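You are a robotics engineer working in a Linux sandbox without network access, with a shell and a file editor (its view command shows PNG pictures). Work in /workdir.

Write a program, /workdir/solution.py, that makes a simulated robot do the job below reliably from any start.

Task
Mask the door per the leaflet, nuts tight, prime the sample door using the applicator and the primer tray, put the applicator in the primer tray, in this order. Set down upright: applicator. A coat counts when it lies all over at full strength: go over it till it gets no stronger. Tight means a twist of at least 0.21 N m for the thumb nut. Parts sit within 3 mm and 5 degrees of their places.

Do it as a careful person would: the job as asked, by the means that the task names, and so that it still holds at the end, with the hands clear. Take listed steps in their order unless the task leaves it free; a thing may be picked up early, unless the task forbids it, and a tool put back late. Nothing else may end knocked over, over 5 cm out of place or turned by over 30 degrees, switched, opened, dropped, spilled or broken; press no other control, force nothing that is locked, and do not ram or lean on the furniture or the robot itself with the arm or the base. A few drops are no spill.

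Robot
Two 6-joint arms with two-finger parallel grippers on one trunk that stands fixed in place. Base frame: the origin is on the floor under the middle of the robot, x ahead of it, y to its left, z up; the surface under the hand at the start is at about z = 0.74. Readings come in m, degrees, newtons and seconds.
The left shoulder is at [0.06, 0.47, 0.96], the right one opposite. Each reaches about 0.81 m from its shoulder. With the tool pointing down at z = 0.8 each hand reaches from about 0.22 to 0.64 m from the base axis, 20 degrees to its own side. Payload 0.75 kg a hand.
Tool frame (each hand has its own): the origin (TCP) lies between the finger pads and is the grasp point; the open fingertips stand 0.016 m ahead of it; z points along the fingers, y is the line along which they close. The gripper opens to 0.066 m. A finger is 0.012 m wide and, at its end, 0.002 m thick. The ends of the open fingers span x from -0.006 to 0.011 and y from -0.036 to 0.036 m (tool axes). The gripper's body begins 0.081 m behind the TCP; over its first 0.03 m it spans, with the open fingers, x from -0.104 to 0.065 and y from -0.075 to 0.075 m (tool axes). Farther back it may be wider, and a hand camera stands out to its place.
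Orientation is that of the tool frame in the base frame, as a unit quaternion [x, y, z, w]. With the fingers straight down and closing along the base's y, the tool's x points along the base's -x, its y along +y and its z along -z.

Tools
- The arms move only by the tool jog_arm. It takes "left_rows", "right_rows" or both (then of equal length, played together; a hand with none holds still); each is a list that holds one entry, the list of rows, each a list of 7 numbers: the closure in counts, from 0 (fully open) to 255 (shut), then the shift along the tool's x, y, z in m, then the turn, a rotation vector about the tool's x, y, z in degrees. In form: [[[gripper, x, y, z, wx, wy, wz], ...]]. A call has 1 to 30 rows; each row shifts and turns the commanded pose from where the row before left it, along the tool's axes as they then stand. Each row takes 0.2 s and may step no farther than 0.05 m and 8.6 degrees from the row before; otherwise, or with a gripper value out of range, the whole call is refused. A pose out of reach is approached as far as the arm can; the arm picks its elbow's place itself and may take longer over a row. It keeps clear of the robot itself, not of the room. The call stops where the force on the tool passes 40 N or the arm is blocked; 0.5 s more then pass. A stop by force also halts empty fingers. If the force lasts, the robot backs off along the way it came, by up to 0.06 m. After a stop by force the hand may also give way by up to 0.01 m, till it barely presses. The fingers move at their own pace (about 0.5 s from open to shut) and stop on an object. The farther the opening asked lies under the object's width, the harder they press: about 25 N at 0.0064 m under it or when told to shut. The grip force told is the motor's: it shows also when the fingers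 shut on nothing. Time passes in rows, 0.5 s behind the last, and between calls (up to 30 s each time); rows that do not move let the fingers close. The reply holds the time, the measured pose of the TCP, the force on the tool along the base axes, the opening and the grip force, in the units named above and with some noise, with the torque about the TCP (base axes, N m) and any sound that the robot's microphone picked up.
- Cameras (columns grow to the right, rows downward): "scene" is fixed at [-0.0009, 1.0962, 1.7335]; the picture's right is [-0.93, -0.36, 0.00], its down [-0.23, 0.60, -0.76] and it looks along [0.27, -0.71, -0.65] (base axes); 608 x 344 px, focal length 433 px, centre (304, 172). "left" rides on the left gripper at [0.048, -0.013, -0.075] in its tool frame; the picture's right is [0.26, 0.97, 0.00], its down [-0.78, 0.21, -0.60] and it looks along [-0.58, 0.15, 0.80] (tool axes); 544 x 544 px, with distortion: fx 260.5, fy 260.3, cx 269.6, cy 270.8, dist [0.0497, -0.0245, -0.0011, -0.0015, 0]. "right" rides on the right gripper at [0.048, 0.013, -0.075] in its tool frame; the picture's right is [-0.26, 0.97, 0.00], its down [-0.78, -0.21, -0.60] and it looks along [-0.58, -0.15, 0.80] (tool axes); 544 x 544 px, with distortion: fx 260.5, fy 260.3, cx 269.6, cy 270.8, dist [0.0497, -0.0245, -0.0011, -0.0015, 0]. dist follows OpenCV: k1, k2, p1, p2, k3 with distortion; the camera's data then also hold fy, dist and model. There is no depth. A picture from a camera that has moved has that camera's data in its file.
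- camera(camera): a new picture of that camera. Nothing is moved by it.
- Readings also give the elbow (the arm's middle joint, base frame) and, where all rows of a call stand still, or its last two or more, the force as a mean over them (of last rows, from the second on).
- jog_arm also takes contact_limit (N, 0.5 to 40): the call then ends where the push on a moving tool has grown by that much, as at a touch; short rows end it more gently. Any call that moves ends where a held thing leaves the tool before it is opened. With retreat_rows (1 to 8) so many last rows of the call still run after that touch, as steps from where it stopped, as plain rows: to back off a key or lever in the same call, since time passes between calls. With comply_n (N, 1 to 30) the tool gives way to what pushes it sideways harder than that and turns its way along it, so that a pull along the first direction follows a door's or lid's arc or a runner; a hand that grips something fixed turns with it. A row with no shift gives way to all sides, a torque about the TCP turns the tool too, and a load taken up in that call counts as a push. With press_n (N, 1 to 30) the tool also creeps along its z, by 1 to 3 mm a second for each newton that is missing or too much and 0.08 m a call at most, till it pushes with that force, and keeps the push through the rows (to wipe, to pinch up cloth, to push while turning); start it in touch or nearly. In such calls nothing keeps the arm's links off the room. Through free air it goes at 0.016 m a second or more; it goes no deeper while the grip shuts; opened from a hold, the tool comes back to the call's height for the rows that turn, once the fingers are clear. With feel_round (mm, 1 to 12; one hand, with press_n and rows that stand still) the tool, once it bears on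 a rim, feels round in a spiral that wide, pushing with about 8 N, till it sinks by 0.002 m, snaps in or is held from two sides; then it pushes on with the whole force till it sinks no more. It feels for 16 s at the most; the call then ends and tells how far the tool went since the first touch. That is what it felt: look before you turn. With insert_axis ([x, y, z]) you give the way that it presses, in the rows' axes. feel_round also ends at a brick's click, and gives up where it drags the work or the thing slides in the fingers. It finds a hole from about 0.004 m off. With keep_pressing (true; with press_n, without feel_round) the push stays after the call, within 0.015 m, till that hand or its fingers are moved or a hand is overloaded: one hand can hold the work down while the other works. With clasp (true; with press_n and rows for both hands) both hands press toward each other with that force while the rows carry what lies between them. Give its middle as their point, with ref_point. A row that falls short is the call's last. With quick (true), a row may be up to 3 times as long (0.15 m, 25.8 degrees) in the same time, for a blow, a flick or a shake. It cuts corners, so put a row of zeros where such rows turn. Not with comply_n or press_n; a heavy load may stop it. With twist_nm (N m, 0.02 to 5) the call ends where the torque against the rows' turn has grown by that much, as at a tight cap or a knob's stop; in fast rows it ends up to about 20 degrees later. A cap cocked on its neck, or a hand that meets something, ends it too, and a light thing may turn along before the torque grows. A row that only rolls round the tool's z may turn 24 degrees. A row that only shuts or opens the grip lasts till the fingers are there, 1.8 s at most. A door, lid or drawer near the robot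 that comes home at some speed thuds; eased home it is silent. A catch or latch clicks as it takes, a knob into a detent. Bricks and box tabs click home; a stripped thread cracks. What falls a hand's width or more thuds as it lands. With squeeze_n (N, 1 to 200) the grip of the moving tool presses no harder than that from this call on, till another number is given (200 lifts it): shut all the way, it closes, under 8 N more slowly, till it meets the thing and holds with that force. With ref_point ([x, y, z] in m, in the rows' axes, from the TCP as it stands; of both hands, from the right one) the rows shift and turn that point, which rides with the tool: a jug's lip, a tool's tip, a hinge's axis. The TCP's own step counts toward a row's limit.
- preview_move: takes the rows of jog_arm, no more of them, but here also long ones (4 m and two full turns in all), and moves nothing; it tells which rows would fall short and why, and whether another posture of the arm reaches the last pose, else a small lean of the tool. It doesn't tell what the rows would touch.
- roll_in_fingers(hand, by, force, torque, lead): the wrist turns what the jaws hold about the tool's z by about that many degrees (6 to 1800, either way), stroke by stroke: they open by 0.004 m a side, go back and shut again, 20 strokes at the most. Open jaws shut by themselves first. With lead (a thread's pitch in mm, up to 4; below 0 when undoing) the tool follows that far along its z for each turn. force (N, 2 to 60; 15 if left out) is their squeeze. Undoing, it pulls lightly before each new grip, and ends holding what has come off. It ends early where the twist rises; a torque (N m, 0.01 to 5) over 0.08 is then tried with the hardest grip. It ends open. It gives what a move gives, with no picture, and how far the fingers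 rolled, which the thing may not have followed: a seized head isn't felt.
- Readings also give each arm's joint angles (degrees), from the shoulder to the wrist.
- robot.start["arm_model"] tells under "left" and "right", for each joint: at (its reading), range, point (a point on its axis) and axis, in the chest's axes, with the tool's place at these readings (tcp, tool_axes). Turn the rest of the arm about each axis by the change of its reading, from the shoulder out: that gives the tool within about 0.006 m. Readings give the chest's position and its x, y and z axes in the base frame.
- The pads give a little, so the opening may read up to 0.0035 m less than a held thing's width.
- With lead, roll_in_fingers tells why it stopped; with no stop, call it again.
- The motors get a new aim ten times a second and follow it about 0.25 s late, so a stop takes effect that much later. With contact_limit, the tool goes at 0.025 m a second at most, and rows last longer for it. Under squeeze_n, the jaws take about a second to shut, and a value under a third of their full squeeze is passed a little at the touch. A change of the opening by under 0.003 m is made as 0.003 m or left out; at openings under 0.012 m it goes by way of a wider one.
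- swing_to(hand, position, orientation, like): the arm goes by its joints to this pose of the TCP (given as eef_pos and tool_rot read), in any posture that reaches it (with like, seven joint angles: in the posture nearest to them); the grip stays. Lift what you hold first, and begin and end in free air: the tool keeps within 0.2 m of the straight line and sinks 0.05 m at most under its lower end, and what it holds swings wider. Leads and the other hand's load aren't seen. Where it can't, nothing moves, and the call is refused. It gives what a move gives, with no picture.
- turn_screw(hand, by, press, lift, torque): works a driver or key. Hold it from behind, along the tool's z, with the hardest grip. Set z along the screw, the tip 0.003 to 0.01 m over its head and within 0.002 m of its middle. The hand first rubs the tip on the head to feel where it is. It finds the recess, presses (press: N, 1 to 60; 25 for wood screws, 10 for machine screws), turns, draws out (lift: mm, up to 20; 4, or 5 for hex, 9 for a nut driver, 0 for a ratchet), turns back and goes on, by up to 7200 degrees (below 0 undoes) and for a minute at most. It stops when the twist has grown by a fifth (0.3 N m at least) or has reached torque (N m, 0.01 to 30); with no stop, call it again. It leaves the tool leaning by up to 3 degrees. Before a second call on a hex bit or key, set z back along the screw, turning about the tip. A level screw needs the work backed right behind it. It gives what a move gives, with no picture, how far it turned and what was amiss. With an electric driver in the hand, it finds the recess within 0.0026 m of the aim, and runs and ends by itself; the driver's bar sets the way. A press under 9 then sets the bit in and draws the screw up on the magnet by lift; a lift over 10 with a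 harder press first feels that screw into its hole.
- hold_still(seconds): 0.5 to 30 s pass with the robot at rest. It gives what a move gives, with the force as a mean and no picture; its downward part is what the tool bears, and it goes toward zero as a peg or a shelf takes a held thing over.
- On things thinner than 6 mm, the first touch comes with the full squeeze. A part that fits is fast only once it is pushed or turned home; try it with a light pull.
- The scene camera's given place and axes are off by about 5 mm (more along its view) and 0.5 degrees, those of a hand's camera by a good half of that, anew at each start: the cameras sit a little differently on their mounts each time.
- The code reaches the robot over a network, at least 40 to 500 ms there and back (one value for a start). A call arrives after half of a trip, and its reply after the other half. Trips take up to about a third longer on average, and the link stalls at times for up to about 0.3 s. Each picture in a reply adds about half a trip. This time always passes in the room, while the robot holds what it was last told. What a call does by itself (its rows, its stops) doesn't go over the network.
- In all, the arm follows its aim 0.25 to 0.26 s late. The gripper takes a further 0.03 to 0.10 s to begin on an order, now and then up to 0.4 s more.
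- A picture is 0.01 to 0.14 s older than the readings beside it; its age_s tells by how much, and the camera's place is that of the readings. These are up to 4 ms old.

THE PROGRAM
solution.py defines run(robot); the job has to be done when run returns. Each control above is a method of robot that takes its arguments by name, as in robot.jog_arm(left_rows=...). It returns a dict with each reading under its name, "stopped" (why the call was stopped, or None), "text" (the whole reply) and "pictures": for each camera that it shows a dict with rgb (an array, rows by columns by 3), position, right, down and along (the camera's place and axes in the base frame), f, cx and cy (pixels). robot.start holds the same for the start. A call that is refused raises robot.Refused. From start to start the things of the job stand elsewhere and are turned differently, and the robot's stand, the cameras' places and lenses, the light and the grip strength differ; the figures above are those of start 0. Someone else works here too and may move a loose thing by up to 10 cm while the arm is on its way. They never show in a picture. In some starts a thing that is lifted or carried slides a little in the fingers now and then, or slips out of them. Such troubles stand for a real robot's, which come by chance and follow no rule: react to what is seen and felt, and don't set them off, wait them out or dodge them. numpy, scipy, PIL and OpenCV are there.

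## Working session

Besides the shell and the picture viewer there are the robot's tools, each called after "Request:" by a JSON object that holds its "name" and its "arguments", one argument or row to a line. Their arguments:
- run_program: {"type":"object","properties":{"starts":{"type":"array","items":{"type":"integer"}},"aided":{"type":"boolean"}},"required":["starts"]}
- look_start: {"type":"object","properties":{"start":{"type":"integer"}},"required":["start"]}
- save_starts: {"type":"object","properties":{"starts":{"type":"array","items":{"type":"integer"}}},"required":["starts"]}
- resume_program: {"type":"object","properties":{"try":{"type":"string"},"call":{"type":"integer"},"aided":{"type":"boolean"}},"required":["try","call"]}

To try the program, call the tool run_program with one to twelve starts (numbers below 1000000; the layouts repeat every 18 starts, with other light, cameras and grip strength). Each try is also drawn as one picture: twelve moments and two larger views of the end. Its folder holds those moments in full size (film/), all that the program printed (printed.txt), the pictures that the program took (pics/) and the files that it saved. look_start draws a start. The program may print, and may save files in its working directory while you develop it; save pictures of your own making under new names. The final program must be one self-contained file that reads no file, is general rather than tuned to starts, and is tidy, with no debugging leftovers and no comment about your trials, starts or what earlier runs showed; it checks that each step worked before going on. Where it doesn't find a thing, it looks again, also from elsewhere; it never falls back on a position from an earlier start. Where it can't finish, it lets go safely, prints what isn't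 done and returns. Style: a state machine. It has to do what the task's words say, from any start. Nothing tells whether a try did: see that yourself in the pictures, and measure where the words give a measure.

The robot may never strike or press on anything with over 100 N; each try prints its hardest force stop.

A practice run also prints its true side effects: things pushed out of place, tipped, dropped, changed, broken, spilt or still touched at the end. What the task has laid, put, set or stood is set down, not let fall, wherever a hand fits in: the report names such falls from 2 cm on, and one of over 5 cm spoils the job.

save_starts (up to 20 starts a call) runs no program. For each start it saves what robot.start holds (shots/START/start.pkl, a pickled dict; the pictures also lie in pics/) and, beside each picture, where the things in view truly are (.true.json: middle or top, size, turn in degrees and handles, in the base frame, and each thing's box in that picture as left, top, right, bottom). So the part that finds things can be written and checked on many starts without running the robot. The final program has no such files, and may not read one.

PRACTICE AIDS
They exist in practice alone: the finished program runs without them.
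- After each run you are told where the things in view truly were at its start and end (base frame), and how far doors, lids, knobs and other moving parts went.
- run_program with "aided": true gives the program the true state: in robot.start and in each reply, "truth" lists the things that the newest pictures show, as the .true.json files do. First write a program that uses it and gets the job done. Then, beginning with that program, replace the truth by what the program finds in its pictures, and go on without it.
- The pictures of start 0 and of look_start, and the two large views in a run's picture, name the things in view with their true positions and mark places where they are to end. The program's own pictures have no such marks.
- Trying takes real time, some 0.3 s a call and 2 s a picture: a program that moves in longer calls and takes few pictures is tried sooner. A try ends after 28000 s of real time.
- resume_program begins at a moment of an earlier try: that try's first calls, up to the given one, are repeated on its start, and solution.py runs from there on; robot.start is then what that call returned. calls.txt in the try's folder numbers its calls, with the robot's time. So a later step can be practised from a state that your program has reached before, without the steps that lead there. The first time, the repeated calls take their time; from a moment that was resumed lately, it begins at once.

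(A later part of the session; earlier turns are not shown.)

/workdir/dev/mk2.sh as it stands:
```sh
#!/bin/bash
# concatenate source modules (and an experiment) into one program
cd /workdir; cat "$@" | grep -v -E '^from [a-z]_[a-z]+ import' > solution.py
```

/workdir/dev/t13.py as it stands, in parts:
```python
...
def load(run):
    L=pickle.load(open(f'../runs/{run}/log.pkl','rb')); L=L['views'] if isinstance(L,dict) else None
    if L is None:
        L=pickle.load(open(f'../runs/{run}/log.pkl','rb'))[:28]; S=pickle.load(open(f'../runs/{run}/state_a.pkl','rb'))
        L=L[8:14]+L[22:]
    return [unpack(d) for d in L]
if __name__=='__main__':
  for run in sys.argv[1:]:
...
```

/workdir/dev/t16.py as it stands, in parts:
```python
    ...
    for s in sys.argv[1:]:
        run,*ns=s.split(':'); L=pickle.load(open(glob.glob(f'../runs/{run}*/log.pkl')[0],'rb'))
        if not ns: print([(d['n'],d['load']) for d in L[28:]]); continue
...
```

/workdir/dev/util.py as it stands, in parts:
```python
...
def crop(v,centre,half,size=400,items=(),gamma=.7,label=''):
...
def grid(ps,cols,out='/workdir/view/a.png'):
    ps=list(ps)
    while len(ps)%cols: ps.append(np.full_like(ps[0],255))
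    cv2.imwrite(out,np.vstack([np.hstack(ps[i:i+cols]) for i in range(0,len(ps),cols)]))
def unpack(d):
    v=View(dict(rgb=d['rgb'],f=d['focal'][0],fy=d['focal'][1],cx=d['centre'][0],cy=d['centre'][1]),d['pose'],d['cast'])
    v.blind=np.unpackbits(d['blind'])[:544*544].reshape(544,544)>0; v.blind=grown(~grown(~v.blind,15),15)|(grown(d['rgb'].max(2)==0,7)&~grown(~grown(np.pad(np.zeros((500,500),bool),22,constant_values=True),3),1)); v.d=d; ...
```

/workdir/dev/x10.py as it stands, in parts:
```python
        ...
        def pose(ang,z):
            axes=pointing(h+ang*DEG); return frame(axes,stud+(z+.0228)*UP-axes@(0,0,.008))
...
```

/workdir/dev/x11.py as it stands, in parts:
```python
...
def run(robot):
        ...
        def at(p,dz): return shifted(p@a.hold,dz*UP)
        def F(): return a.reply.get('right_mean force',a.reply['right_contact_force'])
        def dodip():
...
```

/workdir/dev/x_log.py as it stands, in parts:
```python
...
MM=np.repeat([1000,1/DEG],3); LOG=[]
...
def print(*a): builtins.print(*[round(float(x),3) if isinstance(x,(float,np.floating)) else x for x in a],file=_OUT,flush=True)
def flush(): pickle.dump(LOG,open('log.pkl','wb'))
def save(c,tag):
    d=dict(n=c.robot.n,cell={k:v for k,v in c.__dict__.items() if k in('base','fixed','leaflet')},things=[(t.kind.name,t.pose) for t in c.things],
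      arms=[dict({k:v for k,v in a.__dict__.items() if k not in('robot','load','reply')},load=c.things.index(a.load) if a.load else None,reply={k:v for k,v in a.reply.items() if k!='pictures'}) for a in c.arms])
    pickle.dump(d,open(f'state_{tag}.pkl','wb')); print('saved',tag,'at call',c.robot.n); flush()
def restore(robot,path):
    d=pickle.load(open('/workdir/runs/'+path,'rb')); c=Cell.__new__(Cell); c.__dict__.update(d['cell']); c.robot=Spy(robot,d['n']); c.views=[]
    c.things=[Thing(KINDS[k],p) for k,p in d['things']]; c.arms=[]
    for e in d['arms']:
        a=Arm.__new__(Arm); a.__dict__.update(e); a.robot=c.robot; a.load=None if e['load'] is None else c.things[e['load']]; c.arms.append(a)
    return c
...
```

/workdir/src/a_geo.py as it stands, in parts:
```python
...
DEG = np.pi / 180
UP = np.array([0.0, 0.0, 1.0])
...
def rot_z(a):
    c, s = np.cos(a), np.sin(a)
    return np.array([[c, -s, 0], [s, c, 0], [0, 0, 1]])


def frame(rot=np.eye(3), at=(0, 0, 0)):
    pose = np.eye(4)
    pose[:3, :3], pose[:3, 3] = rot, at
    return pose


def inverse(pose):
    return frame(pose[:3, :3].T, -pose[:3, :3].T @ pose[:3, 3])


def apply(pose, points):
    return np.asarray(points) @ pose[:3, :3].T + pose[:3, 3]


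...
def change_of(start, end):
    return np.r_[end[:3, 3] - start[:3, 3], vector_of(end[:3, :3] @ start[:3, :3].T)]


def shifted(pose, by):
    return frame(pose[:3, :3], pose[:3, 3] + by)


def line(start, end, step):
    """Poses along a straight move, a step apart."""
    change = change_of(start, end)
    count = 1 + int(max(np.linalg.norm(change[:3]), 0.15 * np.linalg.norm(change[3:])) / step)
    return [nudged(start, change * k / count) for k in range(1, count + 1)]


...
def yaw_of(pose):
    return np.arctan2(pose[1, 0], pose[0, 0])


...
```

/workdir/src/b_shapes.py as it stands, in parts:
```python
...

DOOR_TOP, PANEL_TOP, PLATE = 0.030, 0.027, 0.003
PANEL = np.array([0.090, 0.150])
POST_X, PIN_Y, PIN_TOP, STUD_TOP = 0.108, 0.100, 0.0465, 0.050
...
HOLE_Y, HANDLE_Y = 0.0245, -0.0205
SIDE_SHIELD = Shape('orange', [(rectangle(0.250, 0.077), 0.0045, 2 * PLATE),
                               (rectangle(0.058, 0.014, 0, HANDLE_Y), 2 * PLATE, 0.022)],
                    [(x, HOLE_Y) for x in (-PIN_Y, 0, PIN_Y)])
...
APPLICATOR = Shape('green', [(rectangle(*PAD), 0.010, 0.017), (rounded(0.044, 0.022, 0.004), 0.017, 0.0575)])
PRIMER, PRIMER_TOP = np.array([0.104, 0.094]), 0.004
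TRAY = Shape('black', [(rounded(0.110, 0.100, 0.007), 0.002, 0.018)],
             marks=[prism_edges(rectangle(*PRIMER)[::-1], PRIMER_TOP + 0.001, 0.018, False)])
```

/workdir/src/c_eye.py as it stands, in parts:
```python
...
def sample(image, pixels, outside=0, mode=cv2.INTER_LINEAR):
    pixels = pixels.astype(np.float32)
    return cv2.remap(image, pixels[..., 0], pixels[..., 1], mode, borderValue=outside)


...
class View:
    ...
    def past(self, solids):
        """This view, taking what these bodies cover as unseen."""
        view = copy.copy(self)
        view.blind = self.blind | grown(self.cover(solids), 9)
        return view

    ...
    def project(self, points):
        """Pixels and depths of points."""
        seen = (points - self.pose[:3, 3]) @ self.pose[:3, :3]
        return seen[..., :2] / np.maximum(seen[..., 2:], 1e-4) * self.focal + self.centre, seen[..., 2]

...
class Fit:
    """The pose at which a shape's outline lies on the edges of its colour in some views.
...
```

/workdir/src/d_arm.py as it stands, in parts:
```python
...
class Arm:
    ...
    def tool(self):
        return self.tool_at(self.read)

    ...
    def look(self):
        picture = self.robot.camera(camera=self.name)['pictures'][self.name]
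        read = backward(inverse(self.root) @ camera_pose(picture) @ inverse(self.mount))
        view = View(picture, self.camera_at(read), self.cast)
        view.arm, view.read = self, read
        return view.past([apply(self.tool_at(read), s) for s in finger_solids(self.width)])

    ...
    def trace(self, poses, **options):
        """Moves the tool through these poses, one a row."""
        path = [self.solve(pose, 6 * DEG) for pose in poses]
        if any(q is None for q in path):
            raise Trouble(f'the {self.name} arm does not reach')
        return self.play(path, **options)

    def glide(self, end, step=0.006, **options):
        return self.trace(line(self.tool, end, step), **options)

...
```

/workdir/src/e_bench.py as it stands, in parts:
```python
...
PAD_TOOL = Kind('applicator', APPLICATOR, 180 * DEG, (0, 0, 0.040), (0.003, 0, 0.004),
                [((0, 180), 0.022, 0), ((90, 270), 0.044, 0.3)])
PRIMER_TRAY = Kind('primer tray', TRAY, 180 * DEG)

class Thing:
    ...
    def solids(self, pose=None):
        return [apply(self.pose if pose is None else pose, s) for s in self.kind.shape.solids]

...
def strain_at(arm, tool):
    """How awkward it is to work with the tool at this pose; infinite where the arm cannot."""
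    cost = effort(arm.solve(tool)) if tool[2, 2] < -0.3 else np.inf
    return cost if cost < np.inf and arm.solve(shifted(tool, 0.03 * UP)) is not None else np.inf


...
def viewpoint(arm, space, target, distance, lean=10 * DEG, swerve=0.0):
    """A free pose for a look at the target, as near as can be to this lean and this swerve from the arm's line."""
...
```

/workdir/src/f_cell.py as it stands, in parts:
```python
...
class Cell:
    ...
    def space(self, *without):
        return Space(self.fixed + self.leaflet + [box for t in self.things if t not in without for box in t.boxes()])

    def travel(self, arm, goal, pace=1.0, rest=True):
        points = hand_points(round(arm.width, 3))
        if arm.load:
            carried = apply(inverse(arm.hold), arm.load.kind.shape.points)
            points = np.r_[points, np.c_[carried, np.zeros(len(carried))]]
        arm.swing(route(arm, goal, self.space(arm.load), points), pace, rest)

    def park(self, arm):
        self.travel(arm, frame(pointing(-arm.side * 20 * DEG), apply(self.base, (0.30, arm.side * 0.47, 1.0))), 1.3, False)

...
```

View /workdir/view/a.png

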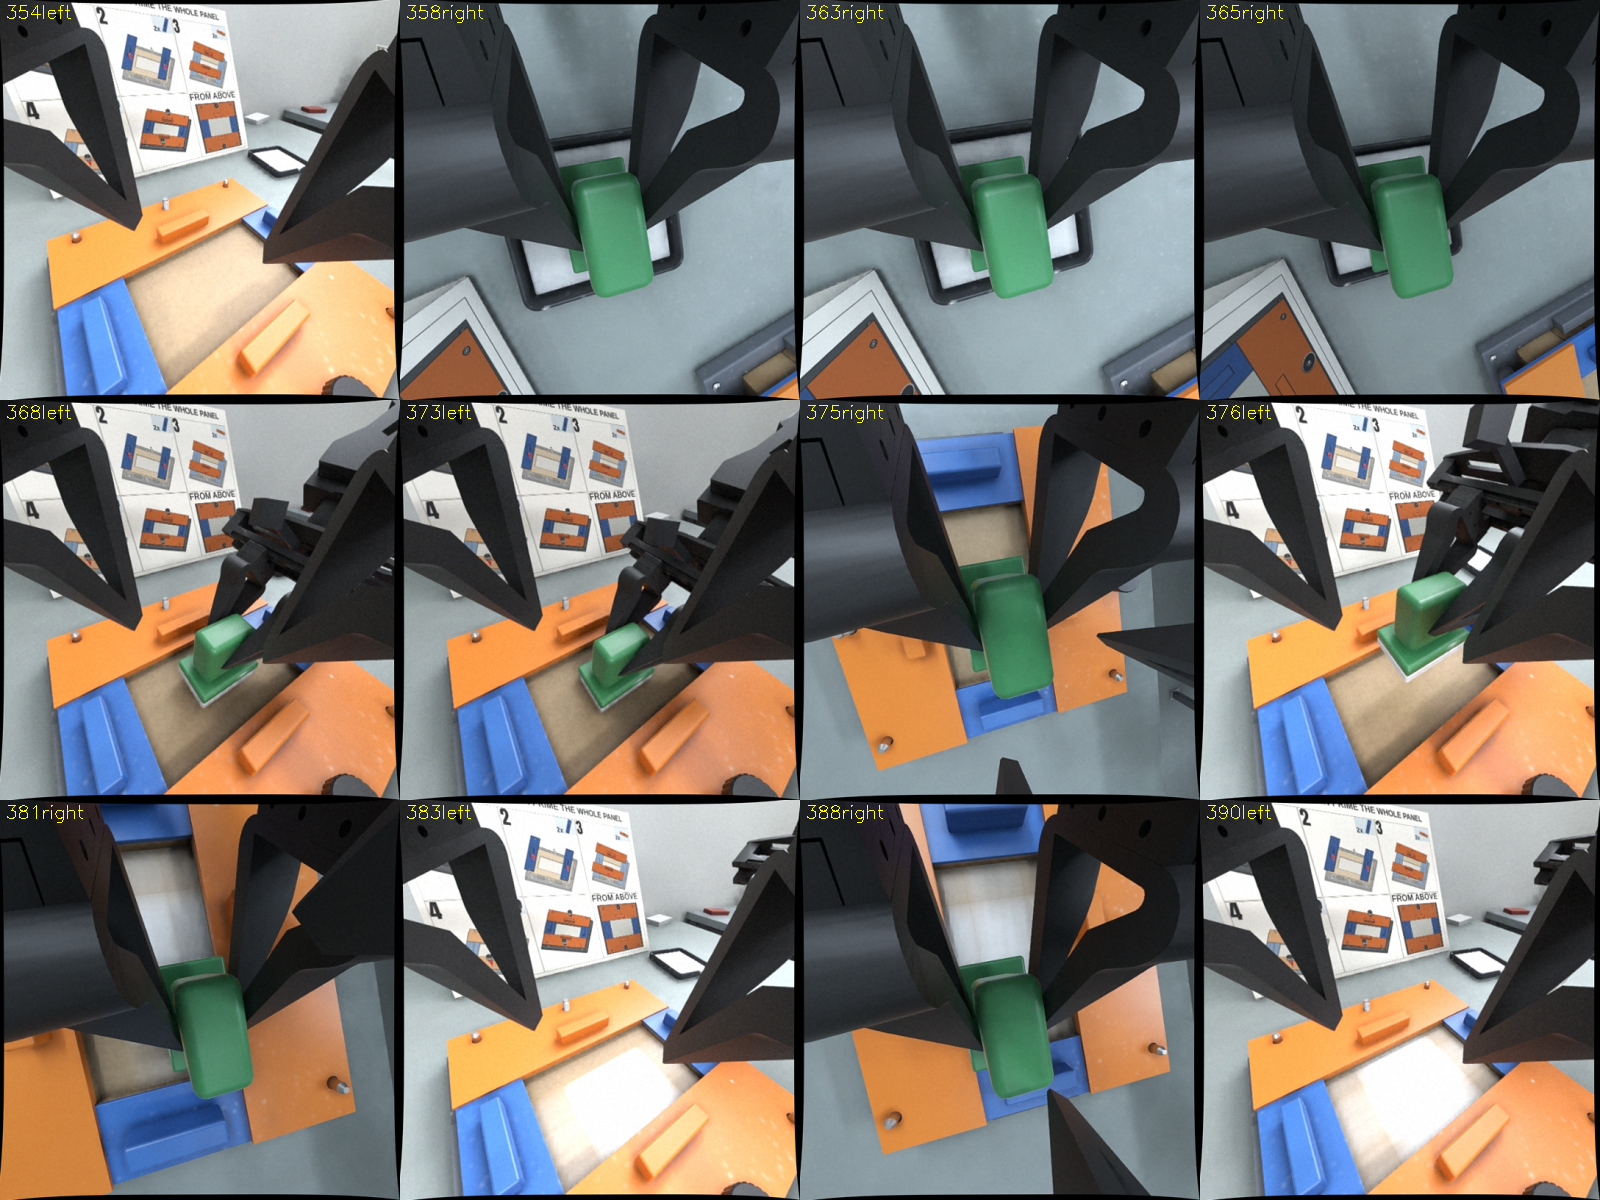

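```bash
cd /workdir/dev; cat > t19.py <<'EOF'
from util import *
def flat(v,k=4000,m=.008):
    xs=np.arange(PANEL[0]/2+m,-PANEL[0]/2-m,-1/k); ys=np.arange(PANEL[1]/2+m,-PANEL[1]/2-m,-1/k)
    g=np.stack(np.meshgrid(xs,ys,[PANEL_TOP],indexing='ij'),-1)[:,:,0]
    px,_=v.project(g); return cv2.remap(v.rgb,px[...,0].astype(np.float32),px[...,1].astype(np.float32),cv2.INTER_CUBIC)[:,:,::-1].copy()
if __name__=='__main__':
    ims=[]
    for s in sys.argv[1:]:
        run,*ns=s.split(':'); L=pickle.load(open(glob.glob(f'../runs/{run}*/log.pkl')[0],'rb'))
        for d in L:
            if str(d['n']) in ns:
                im=flat(unpack(d),3000); cv2.putText(im,str(d['n']),(5,18),0,.6,(0,255,255)); ims.append(im)
    grid(ims,3)
EOF
python3 t19.py 018:376:381:383:388:390; cp ../view/a.png ../view/b.png; python3 - <<'EOF'
from util import *
from e_bench import *
L={d['n']:d for d in pickle.load(open('../runs/018_start15/log.pkl','rb'))}
st=pickle.load(open('../runs/018_start15/state_q.pkl','rb')); tp=[p for k,p in st['things'] if k=='primer tray'][0]
ims=[]
for n in (358,363,365):
    v=unpack(L[n]); f=Fit(TRAY,tp,[v],[.01,.01,.01,.02,.02,.05]); print(change_of(tp,f.pose)*np.repeat([1000,1/DEG],3),f.count,f.share)
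    ims.append(crop(v,tp[:3,3],.09,500,[(apply(tp,np.concatenate(TRAY.solids+[TRAY.marks[0][:,0]])),(0,0,255))]))
for n in (368,373,376): ims.append(crop(unpack(L[n]),(0,0,.05 if n<376 else .09),.06,500,gamma=1))
grid(ims,3)
EOF
```

```text
[-2.039  1.549  1.861 -2.876 -1.036 -0.189] 81 0.5827338129496403
[-1.817  1.531  1.647 -2.913 -0.755 -0.042] 78 0.582089552238806
[-1.722  1.708 -0.469  0.593 -0.104 -0.224] 49 0.3888888888888889
```

View /workdir/view/b.png

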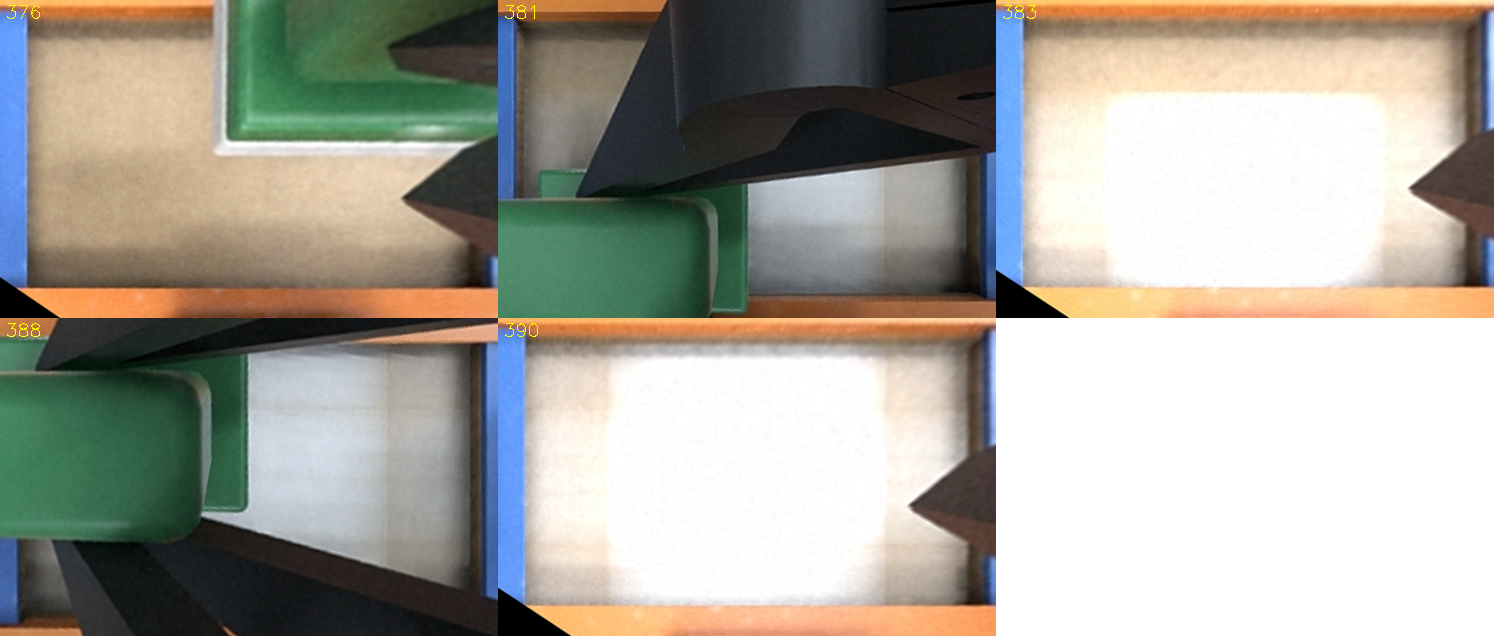

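View /workdir/view/a.png

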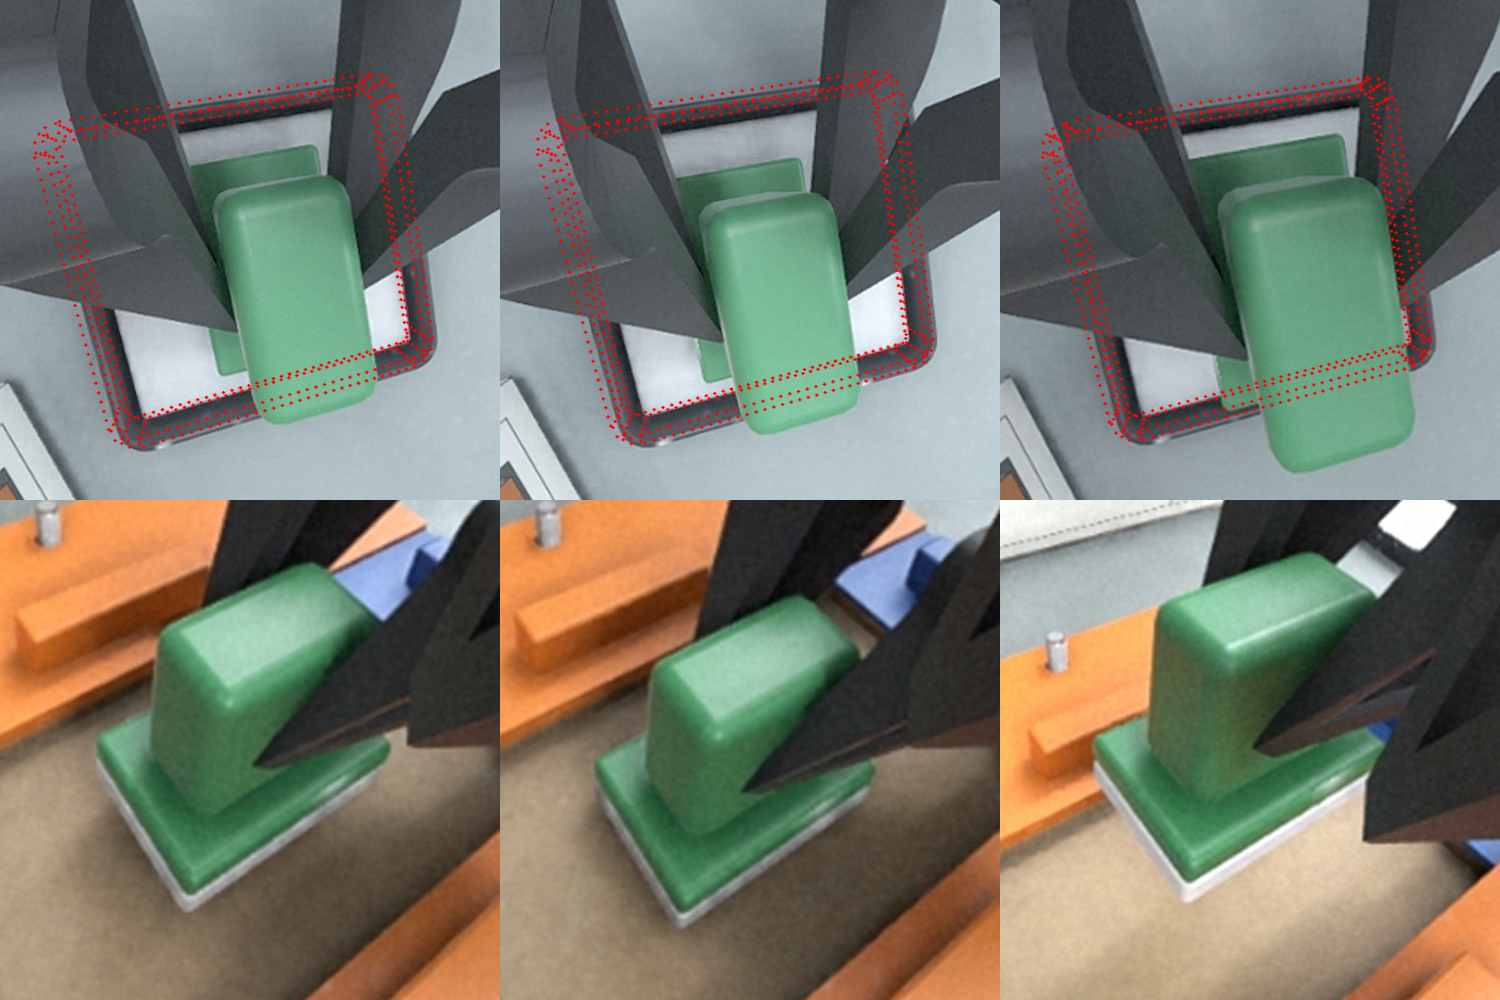

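```bash
cd /workdir && cat > dev/x12.py <<'EOF'
from x_log import *
def cells(v):
    out=[]
    for x in (.034,.011,-.011,-.034):
        row=[]
        for y in (.06,.03,0,-.03,-.06):
            g=np.stack(np.meshgrid(x+np.linspace(-.005,.005,9),y+np.linspace(-.007,.007,9),[PANEL_TOP],indexing='ij'),-1)[:,:,0]
            px,_=v.project(g); rgb=sample(v.rgb.astype(np.float32),px).reshape(-1,3).mean(0); bl=sample(v.blind.astype(np.float32),px,1).mean()
            row.append('   --    ' if bl>0 else '%3d %5.3f'%(rgb[1],np.log(rgb[0]/rgb[2])))
        out.append(' | '.join(row))
    return '\n'.join(out)
def run(robot):
    c=restore(robot,'018_start15/state_q.pkl'); L,R=c.arms; a=R
    try:
        t=a.load; tray=[t for t in c.things if t.kind is PRIMER_TRAY][0]; k=3
        a.hold=pickle.load(open('/workdir/runs/018_start15/state_p.pkl','rb'))['arms'][1]['hold']
        def at(p,dz): return shifted(p@a.hold,dz*UP)
        def P(x,y): return frame(rot_z(k*np.pi/2),(x,y,PANEL_TOP))
        def F(): return a.reply.get('right_mean force',a.reply['right_contact_force'])
        c.park(L)
        def see(tag):
            a.glide(at(P(0,-.10),.12),.02,free=False); v=a.look(); v=v.past(t.solids(a.tool@inverse(a.hold))); print(tag); print(cells(v))
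        def wipe(pts,dz=-.002):
            a.glide(at(P(*pts[0]),.03),.02); a.glide(at(P(*pts[0]),dz),.005,free=False,rest=False)
            a.trace([p for s,e in zip(pts,pts[1:]) for p in line(at(P(*s),dz),at(P(*e),dz),.008)],free=False); print('  end',change_of(P(*pts[-1]),a.tool@inverse(a.hold))*MM,F())
            a.glide(at(P(*pts[-1]),.05),free=False,rest=False)
        see('before')
        wipe([(-.021,.041),(-.011,.041)]); see('+y 10mm')
        wipe([(-.021,.041),(-.011,.041)]); see('+y 10mm')
        wipe([(-.021,.041),(-.011,.041)]); see('+y 10mm')
        wipe([(-.021,.041),(.021,.041)]); see('+y 42mm')
        wipe([(-.021,.041),(.021,.041),(-.021,.041),(.021,.041)]); see('+y 126mm')
        wipe([(-.021,0),(.021,0)]*8); see('waste')
        wipe([(-.021,-.041),(.021,-.041)]); see('-y 42mm')
        wipe([(-.021,-.041),(.021,-.041),(-.021,-.041),(.021,-.041)]); see('-y 126mm')
        save(c,'r')
    finally: flush()
EOF
dev/mk2.sh src/[a-f]_*.py dev/x_log.py dev/x12.py
```

```text
(no output)
```

Request:
{"name": "resume_program", "arguments": {
  "try": "018_start15",
  "call": 391,
  "aided": true
}}

```text
start 15: the simulator could not run this start; take another
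```

```bash
cd /workdir; ls runs | tail -3; tail -3 runs/018_start15/calls.txt; ls runs/019* 2>/dev/null; cat runs/019*/out.txt runs/019*/printed.txt 2>/dev/null | tail -30; free -m; df -h /workdir /tmp | cat
```

```text
017_start15
018_start15
019_start15
389 843.5 s jog_arm
390 843.6 s camera
391 843.9 s camera
out.txt
pics
printed.txt
solution.py
  end [ 0.18 -1.42 -2.09 -0.26 -0.33  0.2 ] [4.04, 4.61, -0.11]
+y 10mm
160 0.053 | 206 -0.066 |    --     |    --     |    --    
184 0.010 |    --     |    --     |    --     |    --    
185 0.009 |    --     |    --     |    --     |    --    
143 0.058 |    --     |    --     |    --     |    --    
  end [-1.18  0.77 -3.24  0.05  0.15 -0.19] [-11.54, -14.39, 1.7]
+y 10mm
180 0.050 | 235 -0.065 |    --     |    --     |    --    
209 0.009 |    --     |    --     |    --     |    --    
208 0.006 |    --     |    --     |    --     |    --    
163 0.057 |    --     |    --     |    --     |    --    
  end [-2.87  2.46 -3.04  0.13  0.19  0.07] [-1.17, -0.68, 1.68]
+y 10mm
165 0.050 | 216 -0.065 |    --     |    --     |    --    
217 -0.069 |    --     |    --     |    --     |    --    
217 -0.070 |    --     |    --     |    --     |    --    
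148 0.059 |    --     |    --     |    --     |    --    
  end [-1.81 -2.47 -1.94 -0.06  0.04  0.03] [-10.67, -12.34, 2.54]
+y 42mm
157 0.049 | 204 -0.067 |    --     |    --     |    --    
204 -0.070 |    --     |    --     |    --     |    --    
204 -0.071 |    --     |    --     |    --     |    --    
144 0.028 |    --     |    --     |    --     |    --    
  end [ 3.39 -0.03 -0.02 -0.34 -0.38 -0.21] [-13.4, -16.17, 1.77]
+y 126mm
179 0.022 | 224 -0.067 |    --     |    --     |    --    
225 -0.072 |    --     |    --     |    --     |    --    
228 -0.078 |    --     |    --     |    --     |    --    
188 -0.066 |    --     |    --     |    --     |    --    
               total        used        free      shared  buff/cache   available
Mem:            3984         294        3741          13         146        3690
Swap:              0           0           0
Filesystem      Size  Used Avail Use% Mounted on
/dev/vda        252G  2.6G   79G   4% /
/dev/vda        252G  2.6G   79G   4% /
```

```bash
cd /workdir && head -12 runs/019_start15/out.txt; ls -la --time-style=full-iso runs/019_start15 runs/019_start15/pics runs/018_start15 | cut -c 30-; cat runs/019_start15/printed.txt
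```

```text
before
178 0.050 | 231 -0.065 |    --     |    --     |    --    
204 0.008 |    --     |    --     |    --     |    --    
204 0.008 |    --     |    --     |    --     |    --    
   --     |    --     |    --     |    --     |    --    
  end [ 0.18 -1.42 -2.09 -0.26 -0.33  0.2 ] [4.04, 4.61, -0.11]
+y 10mm
160 0.053 | 206 -0.066 |    --     |    --     |    --    
184 0.010 |    --     |    --     |    --     |    --    
185 0.009 |    --     |    --     |    --     |    --    
143 0.058 |    --     |    --     |    --     |    --    
  end [-1.18  0.77 -3.24  0.05  0.15 -0.19] [-11.54, -14.39, 1.7]


 4096 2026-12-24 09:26:20.145939345 +0000 .
 4096 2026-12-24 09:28:17.085939345 +0000 ..
 7538 1970-01-01 00:00:00.000000000 +0000 calls.txt
 4096 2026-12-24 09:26:20.113939345 +0000 film
07914 1970-01-01 00:00:00.000000000 +0000 film.png
81656 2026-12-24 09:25:52.749939345 +0000 log.pkl
 2797 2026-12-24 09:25:52.711537486 +0000 out.txt
 4096 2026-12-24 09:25:52.687323072 +0000 pics
    0 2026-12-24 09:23:55.413490250 +0000 printed.txt
56001 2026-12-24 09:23:54.997939345 +0000 solution.py
23863 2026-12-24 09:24:54.803502645 +0000 state_p.pkl
24065 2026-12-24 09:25:52.711537486 +0000 state_q.pkl



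96 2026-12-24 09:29:18.177939345 +0000 .
96 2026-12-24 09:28:17.085939345 +0000 ..
96 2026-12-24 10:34:22.153939345 +0000 .link
81 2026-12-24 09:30:07.057939345 +0000 out.txt
96 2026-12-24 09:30:06.957194574 +0000 pics
 0 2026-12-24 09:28:17.508246283 +0000 printed.txt
51 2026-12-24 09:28:17.092686038 +0000 solution.py



96 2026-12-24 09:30:06.957194574 +0000 .
96 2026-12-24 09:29:18.177939345 +0000 ..
78 1970-01-01 00:00:00.000000000 +0000 448_left.json
02 1970-01-01 00:00:00.000000000 +0000 448_left.png
83 1970-01-01 00:00:00.000000000 +0000 451_right.json
36 1970-01-01 00:00:00.000000000 +0000 451_right.png
83 1970-01-01 00:00:00.000000000 +0000 458_right.json
43 1970-01-01 00:00:00.000000000 +0000 458_right.png
83 1970-01-01 00:00:00.000000000 +0000 464_right.json
88 1970-01-01 00:00:00.000000000 +0000 464_right.png
84 1970-01-01 00:00:00.000000000 +0000 470_right.json
31 1970-01-01 00:00:00.000000000 +0000 470_right.png
83 1970-01-01 00:00:00.000000000 +0000 477_right.json
70 1970-01-01 00:00:00.000000000 +0000 477_right.png
82 1970-01-01 00:00:00.000000000 +0000 483_right.json
48 1970-01-01 00:00:00.000000000 +0000 483_right.png
```

```bash
cd /workdir && cat > dev/x_coat.py <<'EOF'
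from x_log import *
def cells(v):
    out=[]
    for x in (.034,.011,-.011,-.034):
        row=[]
        for y in (.06,.03,0,-.03,-.06):
            g=np.stack(np.meshgrid(x+np.linspace(-.005,.005,9),y+np.linspace(-.005,.005,9),[PANEL_TOP],indexing='ij'),-1)[:,:,0]
            px,_=v.project(g); rgb=sample(v.rgb.astype(np.float32),px).reshape(-1,3).mean(0); bl=sample(v.blind.astype(np.float32),px,1).mean()
            row.append('   --     ' if bl>0 else '%3d %6.3f'%(rgb[1],np.log(rgb[0]/rgb[2])))
        out.append(' | '.join(row))
    return '\n'.join(out)
EOF
cat > dev/x13.py <<'EOF'
from x_coat import *
def run(robot):
    c=restore(robot,'018_start15/state_p.pkl'); L,R=c.arms; a=R
    try:
        t=a.load; tray=[t for t in c.things if t.kind is PRIMER_TRAY][0]; k=3
        dip=min(((strain_at(R,p@a.hold),k,p) for k,p in enumerate(tray.pose@frame(rot_z(k*np.pi/2),(0,0,PRIMER_TOP)) for k in range(4))),key=lambda x:x[0])[2]
        def at(p,dz): return shifted(p@a.hold,dz*UP)
        def P(x,y): return frame(rot_z(k*np.pi/2),(x,y,PANEL_TOP))
        def F(): return a.reply.get('right_mean force',a.reply['right_contact_force'])
        def T():
            u=[u for u in c.robot.camera(camera='right')['truth'] if u['name']=='applicator']
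            return (apply(c.base,u[0]['centre'])*1000,u[0]['tilt'],u[0]['foot_top_z']) if u else None
        def B(): return apply(a.tool@inverse(a.hold),(0,0,.029))*1000
        def see(tag):
            a.glide(at(P(0,-.17),.16),.025,free=False); v=a.look(); v=v.past(t.solids(a.tool@inverse(a.hold))); print(tag); print(cells(v))
        def wipe(pts,dz=-.007):
            a.glide(at(P(*pts[0]),.03),.025); a.glide(at(P(*pts[0]),dz),.005,free=False,rest=False)
            a.trace([p for s,e in zip(pts,pts[1:]) for p in line(at(P(*s),dz),at(P(*e),dz),.008)],free=False); print('  end',B(),T(),F())
            a.glide(at(P(*pts[-1]),.05),free=False,rest=False)
        c.park(L)
        c.travel(a,at(dip,.04)); print('hover',B(),T(),F())
        for dz in (.01,0,-.006,-.012):
            a.glide(at(dip,dz),.004,free=False); print('  dip',dz,B(),T(),F())
        a.glide(at(dip,.05),free=False); print('up',B(),T(),F()); save(c,'d')
        c.travel(a,at(P(0,-.17),.16)); see('fresh')
        a.glide(at(P(0,0),.03),.025)
        for dz in (.008,0,-.004,-.008,-.012):
            a.glide(at(P(0,0),dz),.004,free=False); print('  press',dz,B(),T(),F())
        a.glide(at(P(0,0),.04),free=False); see('pressed')
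        wipe([(-.021,-.041),(-.021,-.031)]); see('10mm along y at -,-')
        wipe([(-.021,-.041),(-.021,-.031)]); see('10mm along y at -,-')
        wipe([(-.021,-.041),(-.021,-.031),(-.021,-.041)]); see('20mm along y at -,-')
        wipe([(.021,.041),(.011,.041),(.021,.041)]); see('20mm along x at +,+')
        wipe([(.021,.041),(.011,.041),(.021,.041)]); see('20mm along x at +,+')
        save(c,'r')
    finally: flush()
EOF
dev/mk2.sh src/[a-f]_*.py dev/x_log.py dev/x_coat.py dev/x13.py
```

```text
(no output)
```

Request:
{"name": "resume_program", "arguments": {
  "try": "018_start15",
  "call": 354,
  "aided": true
}}

```text
start 15: the program ran to its end; ended at 895 s after 66 calls; force stops 0; side effects: mask pad is still touched; picture: runs/020_start15/film.png
truly, at the start (base frame, m): end shield middle [0.401, 0.278, 0.75], turned -89.0 degrees; side shield middle [0.366, 0.363, 0.751], turned -2.0 degrees; end shield middle [0.424, -0.202, 0.75], turned 2.0 degrees; side shield middle [0.455, 0.532, 0.751], turned 21.0 degrees; thumb nut middle [0.32, -0.265, 0.754], turned -144.0 degrees; thumb nut middle [0.344, -0.195, 0.754], turned -19.0 degrees; applicator middle [0.32, -0.406, 0.769], turned 94.0 degrees; sample door middle [0.395, 0.08, 0.761], turned -90.0 degrees; primer tray middle [0.552, -0.225, 0.749], turned 170.0 degrees; mask tray top [0.552, -0.225, 0.744], turned 170.0 degrees
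truly, at the end (base frame, m): end shield middle [0.395, 0.18, 0.781], turned -90.0 degrees; side shield middle [0.312, 0.08, 0.781], turned 90.0 degrees; end shield middle [0.396, -0.019, 0.781], turned 90.0 degrees; side shield middle [0.478, 0.081, 0.781], turned -90.0 degrees; thumb nut middle [0.32, -0.265, 0.754], turned -144.0 degrees; thumb nut middle [0.287, 0.08, 0.79], turned 53.0 degrees; applicator middle [0.393, -0.093, 0.955], turned -90.0 degrees; sample door middle [0.395, 0.08, 0.761], turned -90.0 degrees; primer tray middle [0.553, -0.225, 0.749], turned 170.0 degrees; mask tray top [0.553, -0.225, 0.744], turned 170.0 degrees; leaflet middle [0.735, -0.009, 0.873], turned -90.0 degrees
```

```bash
cd /workdir; cat runs/020_start15/out.txt
```

```text
hover [ 158.09 -311.56   67.97] (array([ 158., -305.,   69.]), 3, [0.779, 0.84]) [-6.71, -1.72, -0.46]
  dip 0.01 [ 158.29 -310.23   39.14] (array([ 158., -304.,   40.]), 3, [0.75, 0.811]) [2.75, -0.01, -0.3]
  dip 0 [ 161.88 -308.47   38.38] (array([ 161., -302.,   40.]), 2, [0.75, 0.81]) [-4.42, -1.21, 6.22]
  dip -0.006 [ 163.98 -307.05   37.32] (array([ 163., -301.,   39.]), 0, [0.75, 0.808]) [4.33, -0.04, 8.09]
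  dip -0.012 [ 166.72 -305.94   36.9 ] (array([ 166., -300.,   39.]), 0, [0.75, 0.808]) [1.03, -0.18, 11.44]
up [ 157.42 -310.04   75.44] (array([ 157., -304.,   77.]), 3, [0.786, 0.847]) [-8.17, -0.14, -1.43]
saved d at call 368
fresh
143  0.259 | 156  0.257 | 155  0.256 | 155  0.248 |    --     
160  0.250 | 180  0.242 |    --      |    --      |    --     
161  0.256 | 177  0.258 |    --      |    --      |    --     
130  0.288 | 144  0.274 |    --      |    --      |    --     
  press 0.008 [ 1.55  0.55 62.94] (array([ 1.,  6., 66.]), 3, [0.775, 0.836]) [-5.09, -4.64, -0.28]
  press 0 [ 1.84 -0.47 54.08] (array([ 1.,  5., 56.]), 4, [0.766, 0.827]) [-8.8, -9.41, 0.56]
  press -0.004 [ 3.38  0.61 55.22] (array([ 3.,  6., 58.]), 3, [0.767, 0.828]) [-7.35, -6.99, 1.34]
  press -0.008 [ 3.97  1.58 51.85] (array([ 3.,  7., 54.]), 3, [0.764, 0.825]) [1.05, 1.19, 0.77]
  press -0.012 [ 3.42  2.07 51.79] (array([ 3.,  7., 54.]), 3, [0.764, 0.825]) [-5.48, -6.05, 3.9]
pressed
138  0.257 | 150  0.256 | 148  0.257 | 150  0.251 |    --     
153  0.248 | 188  0.133 |    --      |    --      |    --     
154  0.258 | 184  0.144 |    --      |    --      |    --     
124  0.292 | 136  0.278 |    --      |    --      |    --     
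  end [-20.45 -31.99  52.21] (array([-21., -27.,  55.]), 3, [0.764, 0.825]) [-1.33, -1.91, 1.5]
10mm along y at -,-
140  0.259 | 154  0.260 | 155  0.258 | 155  0.249 |    --     
159  0.248 | 194  0.133 | 204  0.084 |    --      |    --     
160  0.260 | 193  0.143 |    --      |    --      |    --     
131  0.290 | 143  0.269 |    --      |    --      |    --     
  end [-20.31 -30.57  51.93] (array([-21., -25.,  55.]), 3, [0.764, 0.825]) [-5.43, -6.36, 2.29]
10mm along y at -,-
139  0.257 | 152  0.260 | 150  0.258 | 150  0.251 |    --     
155  0.247 | 191  0.134 | 204  0.061 |    --      |    --     
156  0.259 | 188  0.144 |    --      |    --      |    --     
128  0.293 | 141  0.273 |    --      |    --      |    --     
  end [-19.43 -38.5   52.4 ] (array([-20., -34.,  55.]), 3, [0.764, 0.825]) [2.47, 1.93, 0.25]
20mm along y at -,-
149  0.257 | 163  0.257 | 163  0.258 | 164  0.249 |    --     
168  0.248 | 205  0.134 | 225  0.042 |    --      |    --     
167  0.257 | 203  0.140 |    --      |    --      |    --     
137  0.282 | 151  0.268 |    --      |    --      |    --     
  end [20.4  41.53 52.52] (array([20., 47., 55.]), 3, [0.764, 0.825]) [-9.49, -9.69, 2.32]
20mm along x at +,+
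161  0.083 | 180  0.071 | 171  0.119 | 150  0.249 |    --     
184  0.069 | 210  0.043 | 217  0.013 |    --      |    --     
180  0.095 | 202  0.082 |    --      |    --      |    --     
128  0.287 | 141  0.275 |    --      |    --      |    --     
  end [19.93 41.79 52.22] (array([19., 47., 54.]), 3, [0.764, 0.825]) [8.69, 10.1, 0.32]
20mm along x at +,+
163  0.050 | 181  0.041 | 171  0.090 | 149  0.247 |    --     
185  0.031 | 210  0.007 | 214 -0.007 |    --      |    --     
180  0.062 | 202  0.044 |    --      |    --      |    --     
123  0.295 | 136  0.273 |    --      |    --      |    --     
saved r at call 420
```

```bash
cd /workdir/dev; python3 - <<'EOF'
from util import *
from e_bench import *
MM=np.repeat([1000,1/DEG],3)
L={d['n']:d for d in pickle.load(open('../runs/018_start15/log.pkl','rb'))}
st=pickle.load(open('../runs/018_start15/state_p.pkl','rb')); hold=st['arms'][1]['hold']; ap=[p for k,p in st['things'] if k=='applicator'][0]
print('hold',change_of(PAD_TOOL.grasps[0].tool,hold)*MM)
ims=[]
for n in (368,373,376):
    v=unpack(L[n]); g=frame(rot_z(3*np.pi/2),(0,0,{368:.035,373:.024,376:.077}[n])); f=Fit(APPLICATOR,g,[v],[.01]*3+[.1]*3); print(n,change_of(g,f.pose)*MM,f.count,f.share)
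for n in (375,381,388):
    v=unpack(L[n]); 
    for k in (1,-1):
        g=frame(rot_z(-k*np.pi/2),(k*(POST_X-HOLE_Y),0,DOOR_TOP)); f=Fit(SIDE_SHIELD,g,[v.past([apply(L[n]['tool']@inverse(hold),s) for s in APPLICATOR.solids])],[.01]*3+[.1]*3); print(n,k,change_of(g,f.pose)*MM,f.count,f.share)
for n in (346,348,352,358,365,375):
    d=L[n]; v=unpack(d); g=d['tool']@inverse(hold)
    if n<350: g=(L[348]['tool']@inverse(hold)); g=frame(rot_z(yaw_of(g)),(*g[:2,3],0))
    f=Fit(APPLICATOR,g,[v],[.01]*3+[.2]*3); print(n,change_of(g,f.pose)*MM,f.count,f.share, np.sqrt(np.diag(np.linalg.inv(f.information)))*MM)
    ims.append(crop(v,apply(g,(0,0,.035)),.055,500,[(apply(f.pose,np.concatenate(APPLICATOR.solids)),(0,0,255))],label=str(n)))
grid(ims,3)
EOF
```

```text
hold [ 1.427 -0.005 -0.032 -0.411 -1.142  0.164]
368 [ 2.354 -0.64  -1.317 -0.356  0.086 -0.637] 59 0.9365079365079365
373 [ 3.758 -0.843 -2.416 -0.269  0.229 -0.641] 59 0.9672131147540983
376 [ 2.46  -0.173 -2.984 -0.281  0.341 -0.62 ] 42 0.7
375 1 [-1.778  2.079  2.352 -1.334 -0.855 -0.794] 94 0.9038461538461539
375 -1 [ 0.284 -0.454  1.162  0.033 -0.044 -0.031] 85 0.8095238095238095
381 1 [-2.803  0.064 -1.312  0.506 -0.358 -1.084] 18 0.5806451612903226
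381 -1 [ 1.177  0.928  1.545 -0.879  0.852  0.698] 78 0.75
388 1 [-0.435  0.861  1.173  0.087  0.191  0.196] 67 0.8701298701298701
388 -1 [-0.111  0.755  1.051 -0.57   0.564  0.379] 54 0.6206896551724138
346 [-2.25  -0.415 -2.438 -1.244  1.065 -0.379] 78 0.9176470588235294 [0.083 0.135 0.345 0.366 0.15  0.168]
348 [-2.329  0.484 -1.901 -0.139  1.097  0.112] 44 0.8461538461538461 [0.104 0.09  0.152 0.206 0.155 0.121]
352 [ 0.878 -1.085  2.743 -3.836 -2.54   0.33 ] 26 0.7878787878787878 [0.214 0.129 0.241 0.353 0.226 0.361]
358 [ 0.094 -0.243 -0.298 -0.285 -0.181  0.256] 27 0.84375 [0.154 0.108 0.2   0.32  0.234 0.206]
365 [-0.35  -1.019  0.326 -1.049  1.645  0.148] 27 0.7105263157894737 [0.198 0.112 0.2   0.289 0.231 0.294]
375 [-0.761 -0.088  2.645  2.272  2.019  0.101] 26 0.8387096774193549 [0.24  0.138 0.244 0.392 0.245 0.364]
```

View /workdir/view/a.png

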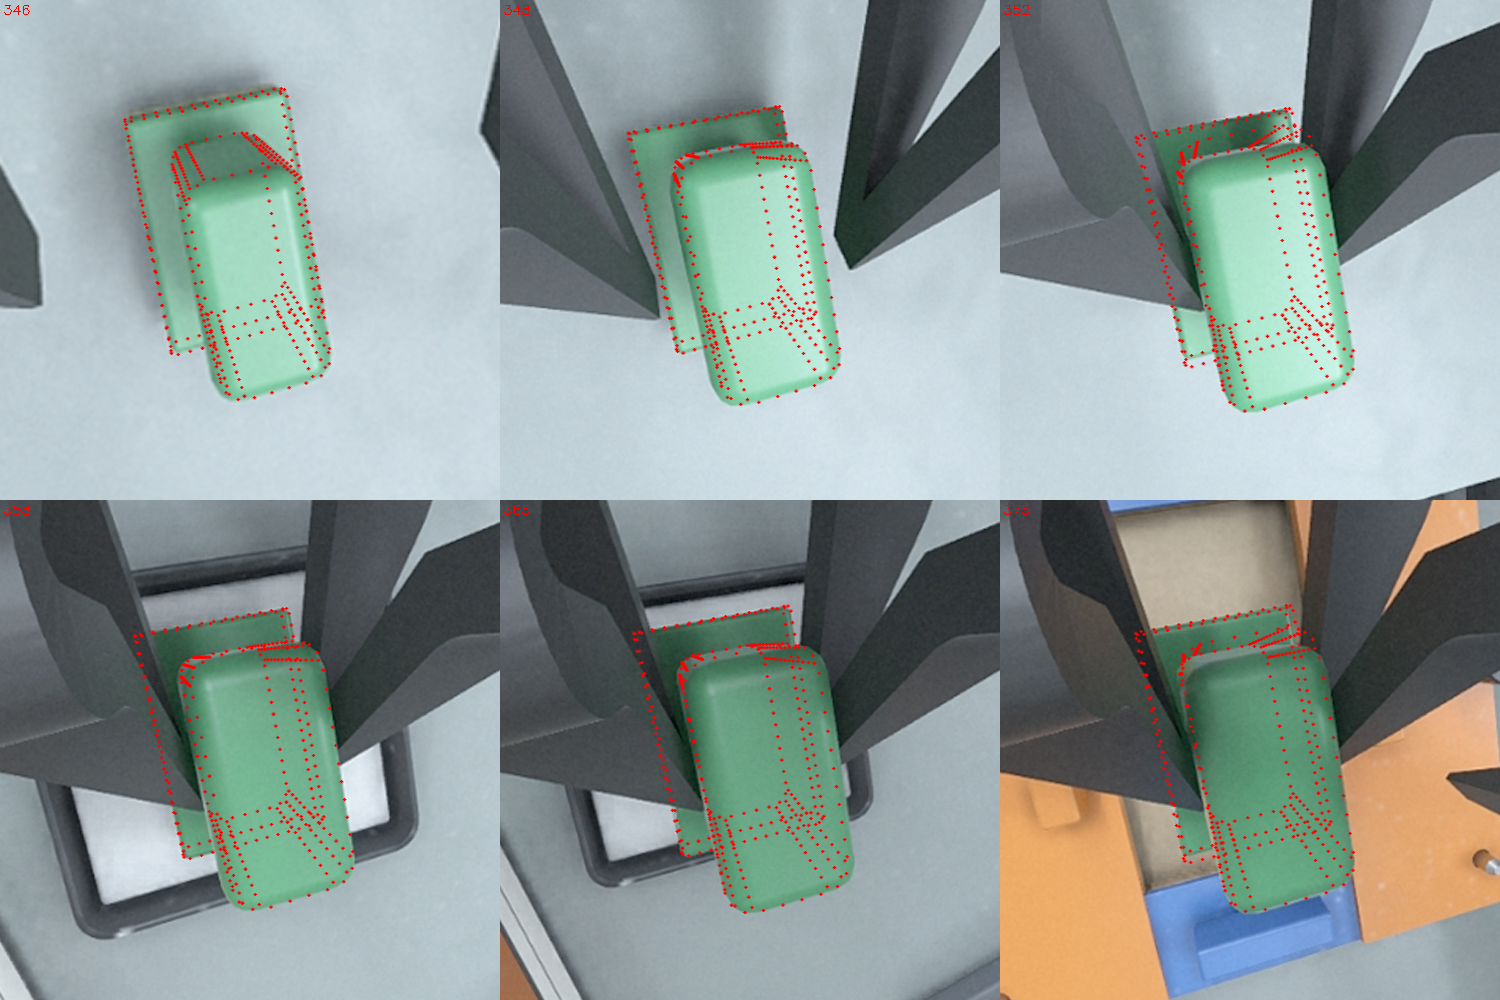

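```bash
cd /workdir/dev; python3 - <<'EOF'
from util import *
from e_bench import *
MM=np.repeat([1000,1/DEG],3)
st=pickle.load(open('../runs/018_start15/state_p.pkl','rb')); hold=st['arms'][1]['hold']
L=pickle.load(open('../runs/020_start15/log.pkl','rb'))
L0={d['n']:d for d in pickle.load(open('../runs/018_start15/log.pkl','rb'))}
ims=[]
for d in [L0[352],L0[388],L[0],L[1],L[3],L[-1]]:
    v=unpack(d); g=d['tool']@inverse(hold)
    f=Fit(APPLICATOR,g,[v],[.01]*3+[.2]*3); print(d['n'],change_of(inverse(hold),inverse(d['tool'])@f.pose)*MM,f.count,f.share)
    ims.append(crop(v,apply(g,(0,0,.035)),.055,500,[(apply(g,np.concatenate(APPLICATOR.solids)),(0,0,255))],label=str(d['n'])))
grid(ims,3)
EOF
cd ..; sed -i 's/DOOR_TOP, PANEL_TOP, PLATE = 0.030, 0.027, 0.003/DOOR_TOP, PANEL_TOP, PLATE = 0.030, 0.024, 0.003/' src/b_shapes.py
cat > dev/x14.py <<'EOF'
from x_coat import *
def run(robot):
    c=restore(robot,'020_start15/state_d.pkl'); L,R=c.arms; a=R
    try:
        t=a.load; k=3
        def at(p,dz): return shifted(p@a.hold,dz*UP)
        def P(x,y): return frame(rot_z(k*np.pi/2),(x,y,PANEL_TOP))
        def F(): return a.reply.get('right_mean force',a.reply['right_contact_force'])
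        def T():
            u=[u for u in c.robot.camera(camera='right')['truth'] if u['name']=='applicator']
            return ((np.array(u[0]['centre'])-(.395,.08,.74))*1000,u[0]['tilt'],u[0]['foot_top_z']) if u else None
        def B(): return apply(a.tool@inverse(a.hold),(0,0,.029))*1000
        def see(tag):
            a.glide(at(P(0,-.26),.13),.025,free=False); v=a.look(); v=v.past(t.solids(a.tool@inverse(a.hold))); print(tag); print(cells(v)); print(); print(cells(L.look()))
        def wipe(pts,dz=-.006):
            a.glide(at(P(*pts[0]),.05),.025); a.glide(at(P(*pts[0]),dz),.006,free=False,rest=False)
            a.trace([p for s,e in zip(pts,pts[1:]) for p in line(at(P(*s),dz),at(P(*e),dz),.008)],free=False); print('  end',B(),T(),F())
            a.glide(at(P(*pts[-1]),.05),free=False,rest=False)
        c.travel(L,viewpoint(L,c.space(),np.array([0,0.0,.027]),.3,25*DEG,0))
        c.travel(a,at(P(0,-.26),.13)); see('fresh')
        loop=[(-.021,-.041),(-.021,.041),(.021,.041),(.021,-.041),(-.021,-.041)]
        for i in range(4): wipe(loop); see('loop')
        save(c,'r')
    finally: flush()
EOF
dev/mk2.sh src/[a-f]_*.py dev/x_log.py dev/x_coat.py dev/x14.py
```

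```text
352 [ 2.739 -0.794 -1.159  1.861  3.976  1.416] 26 0.7878787878787878
388 [ 1.937 -0.742 -1.929  1.598  2.565  1.38 ] 26 0.8387096774193549
371 [ 1.616 -0.687 -2.435  1.411  1.478  1.422] 27 0.7941176470588235
385 [ 1.617 -0.607 -2.483  1.648  1.556  1.205] 26 0.8125
399 [ 1.583 -0.707 -2.494  1.505  1.57   1.41 ] 27 0.8181818181818182
420 [ 1.389 -0.788 -2.571  1.629  1.564  1.442] 26 0.8125
```

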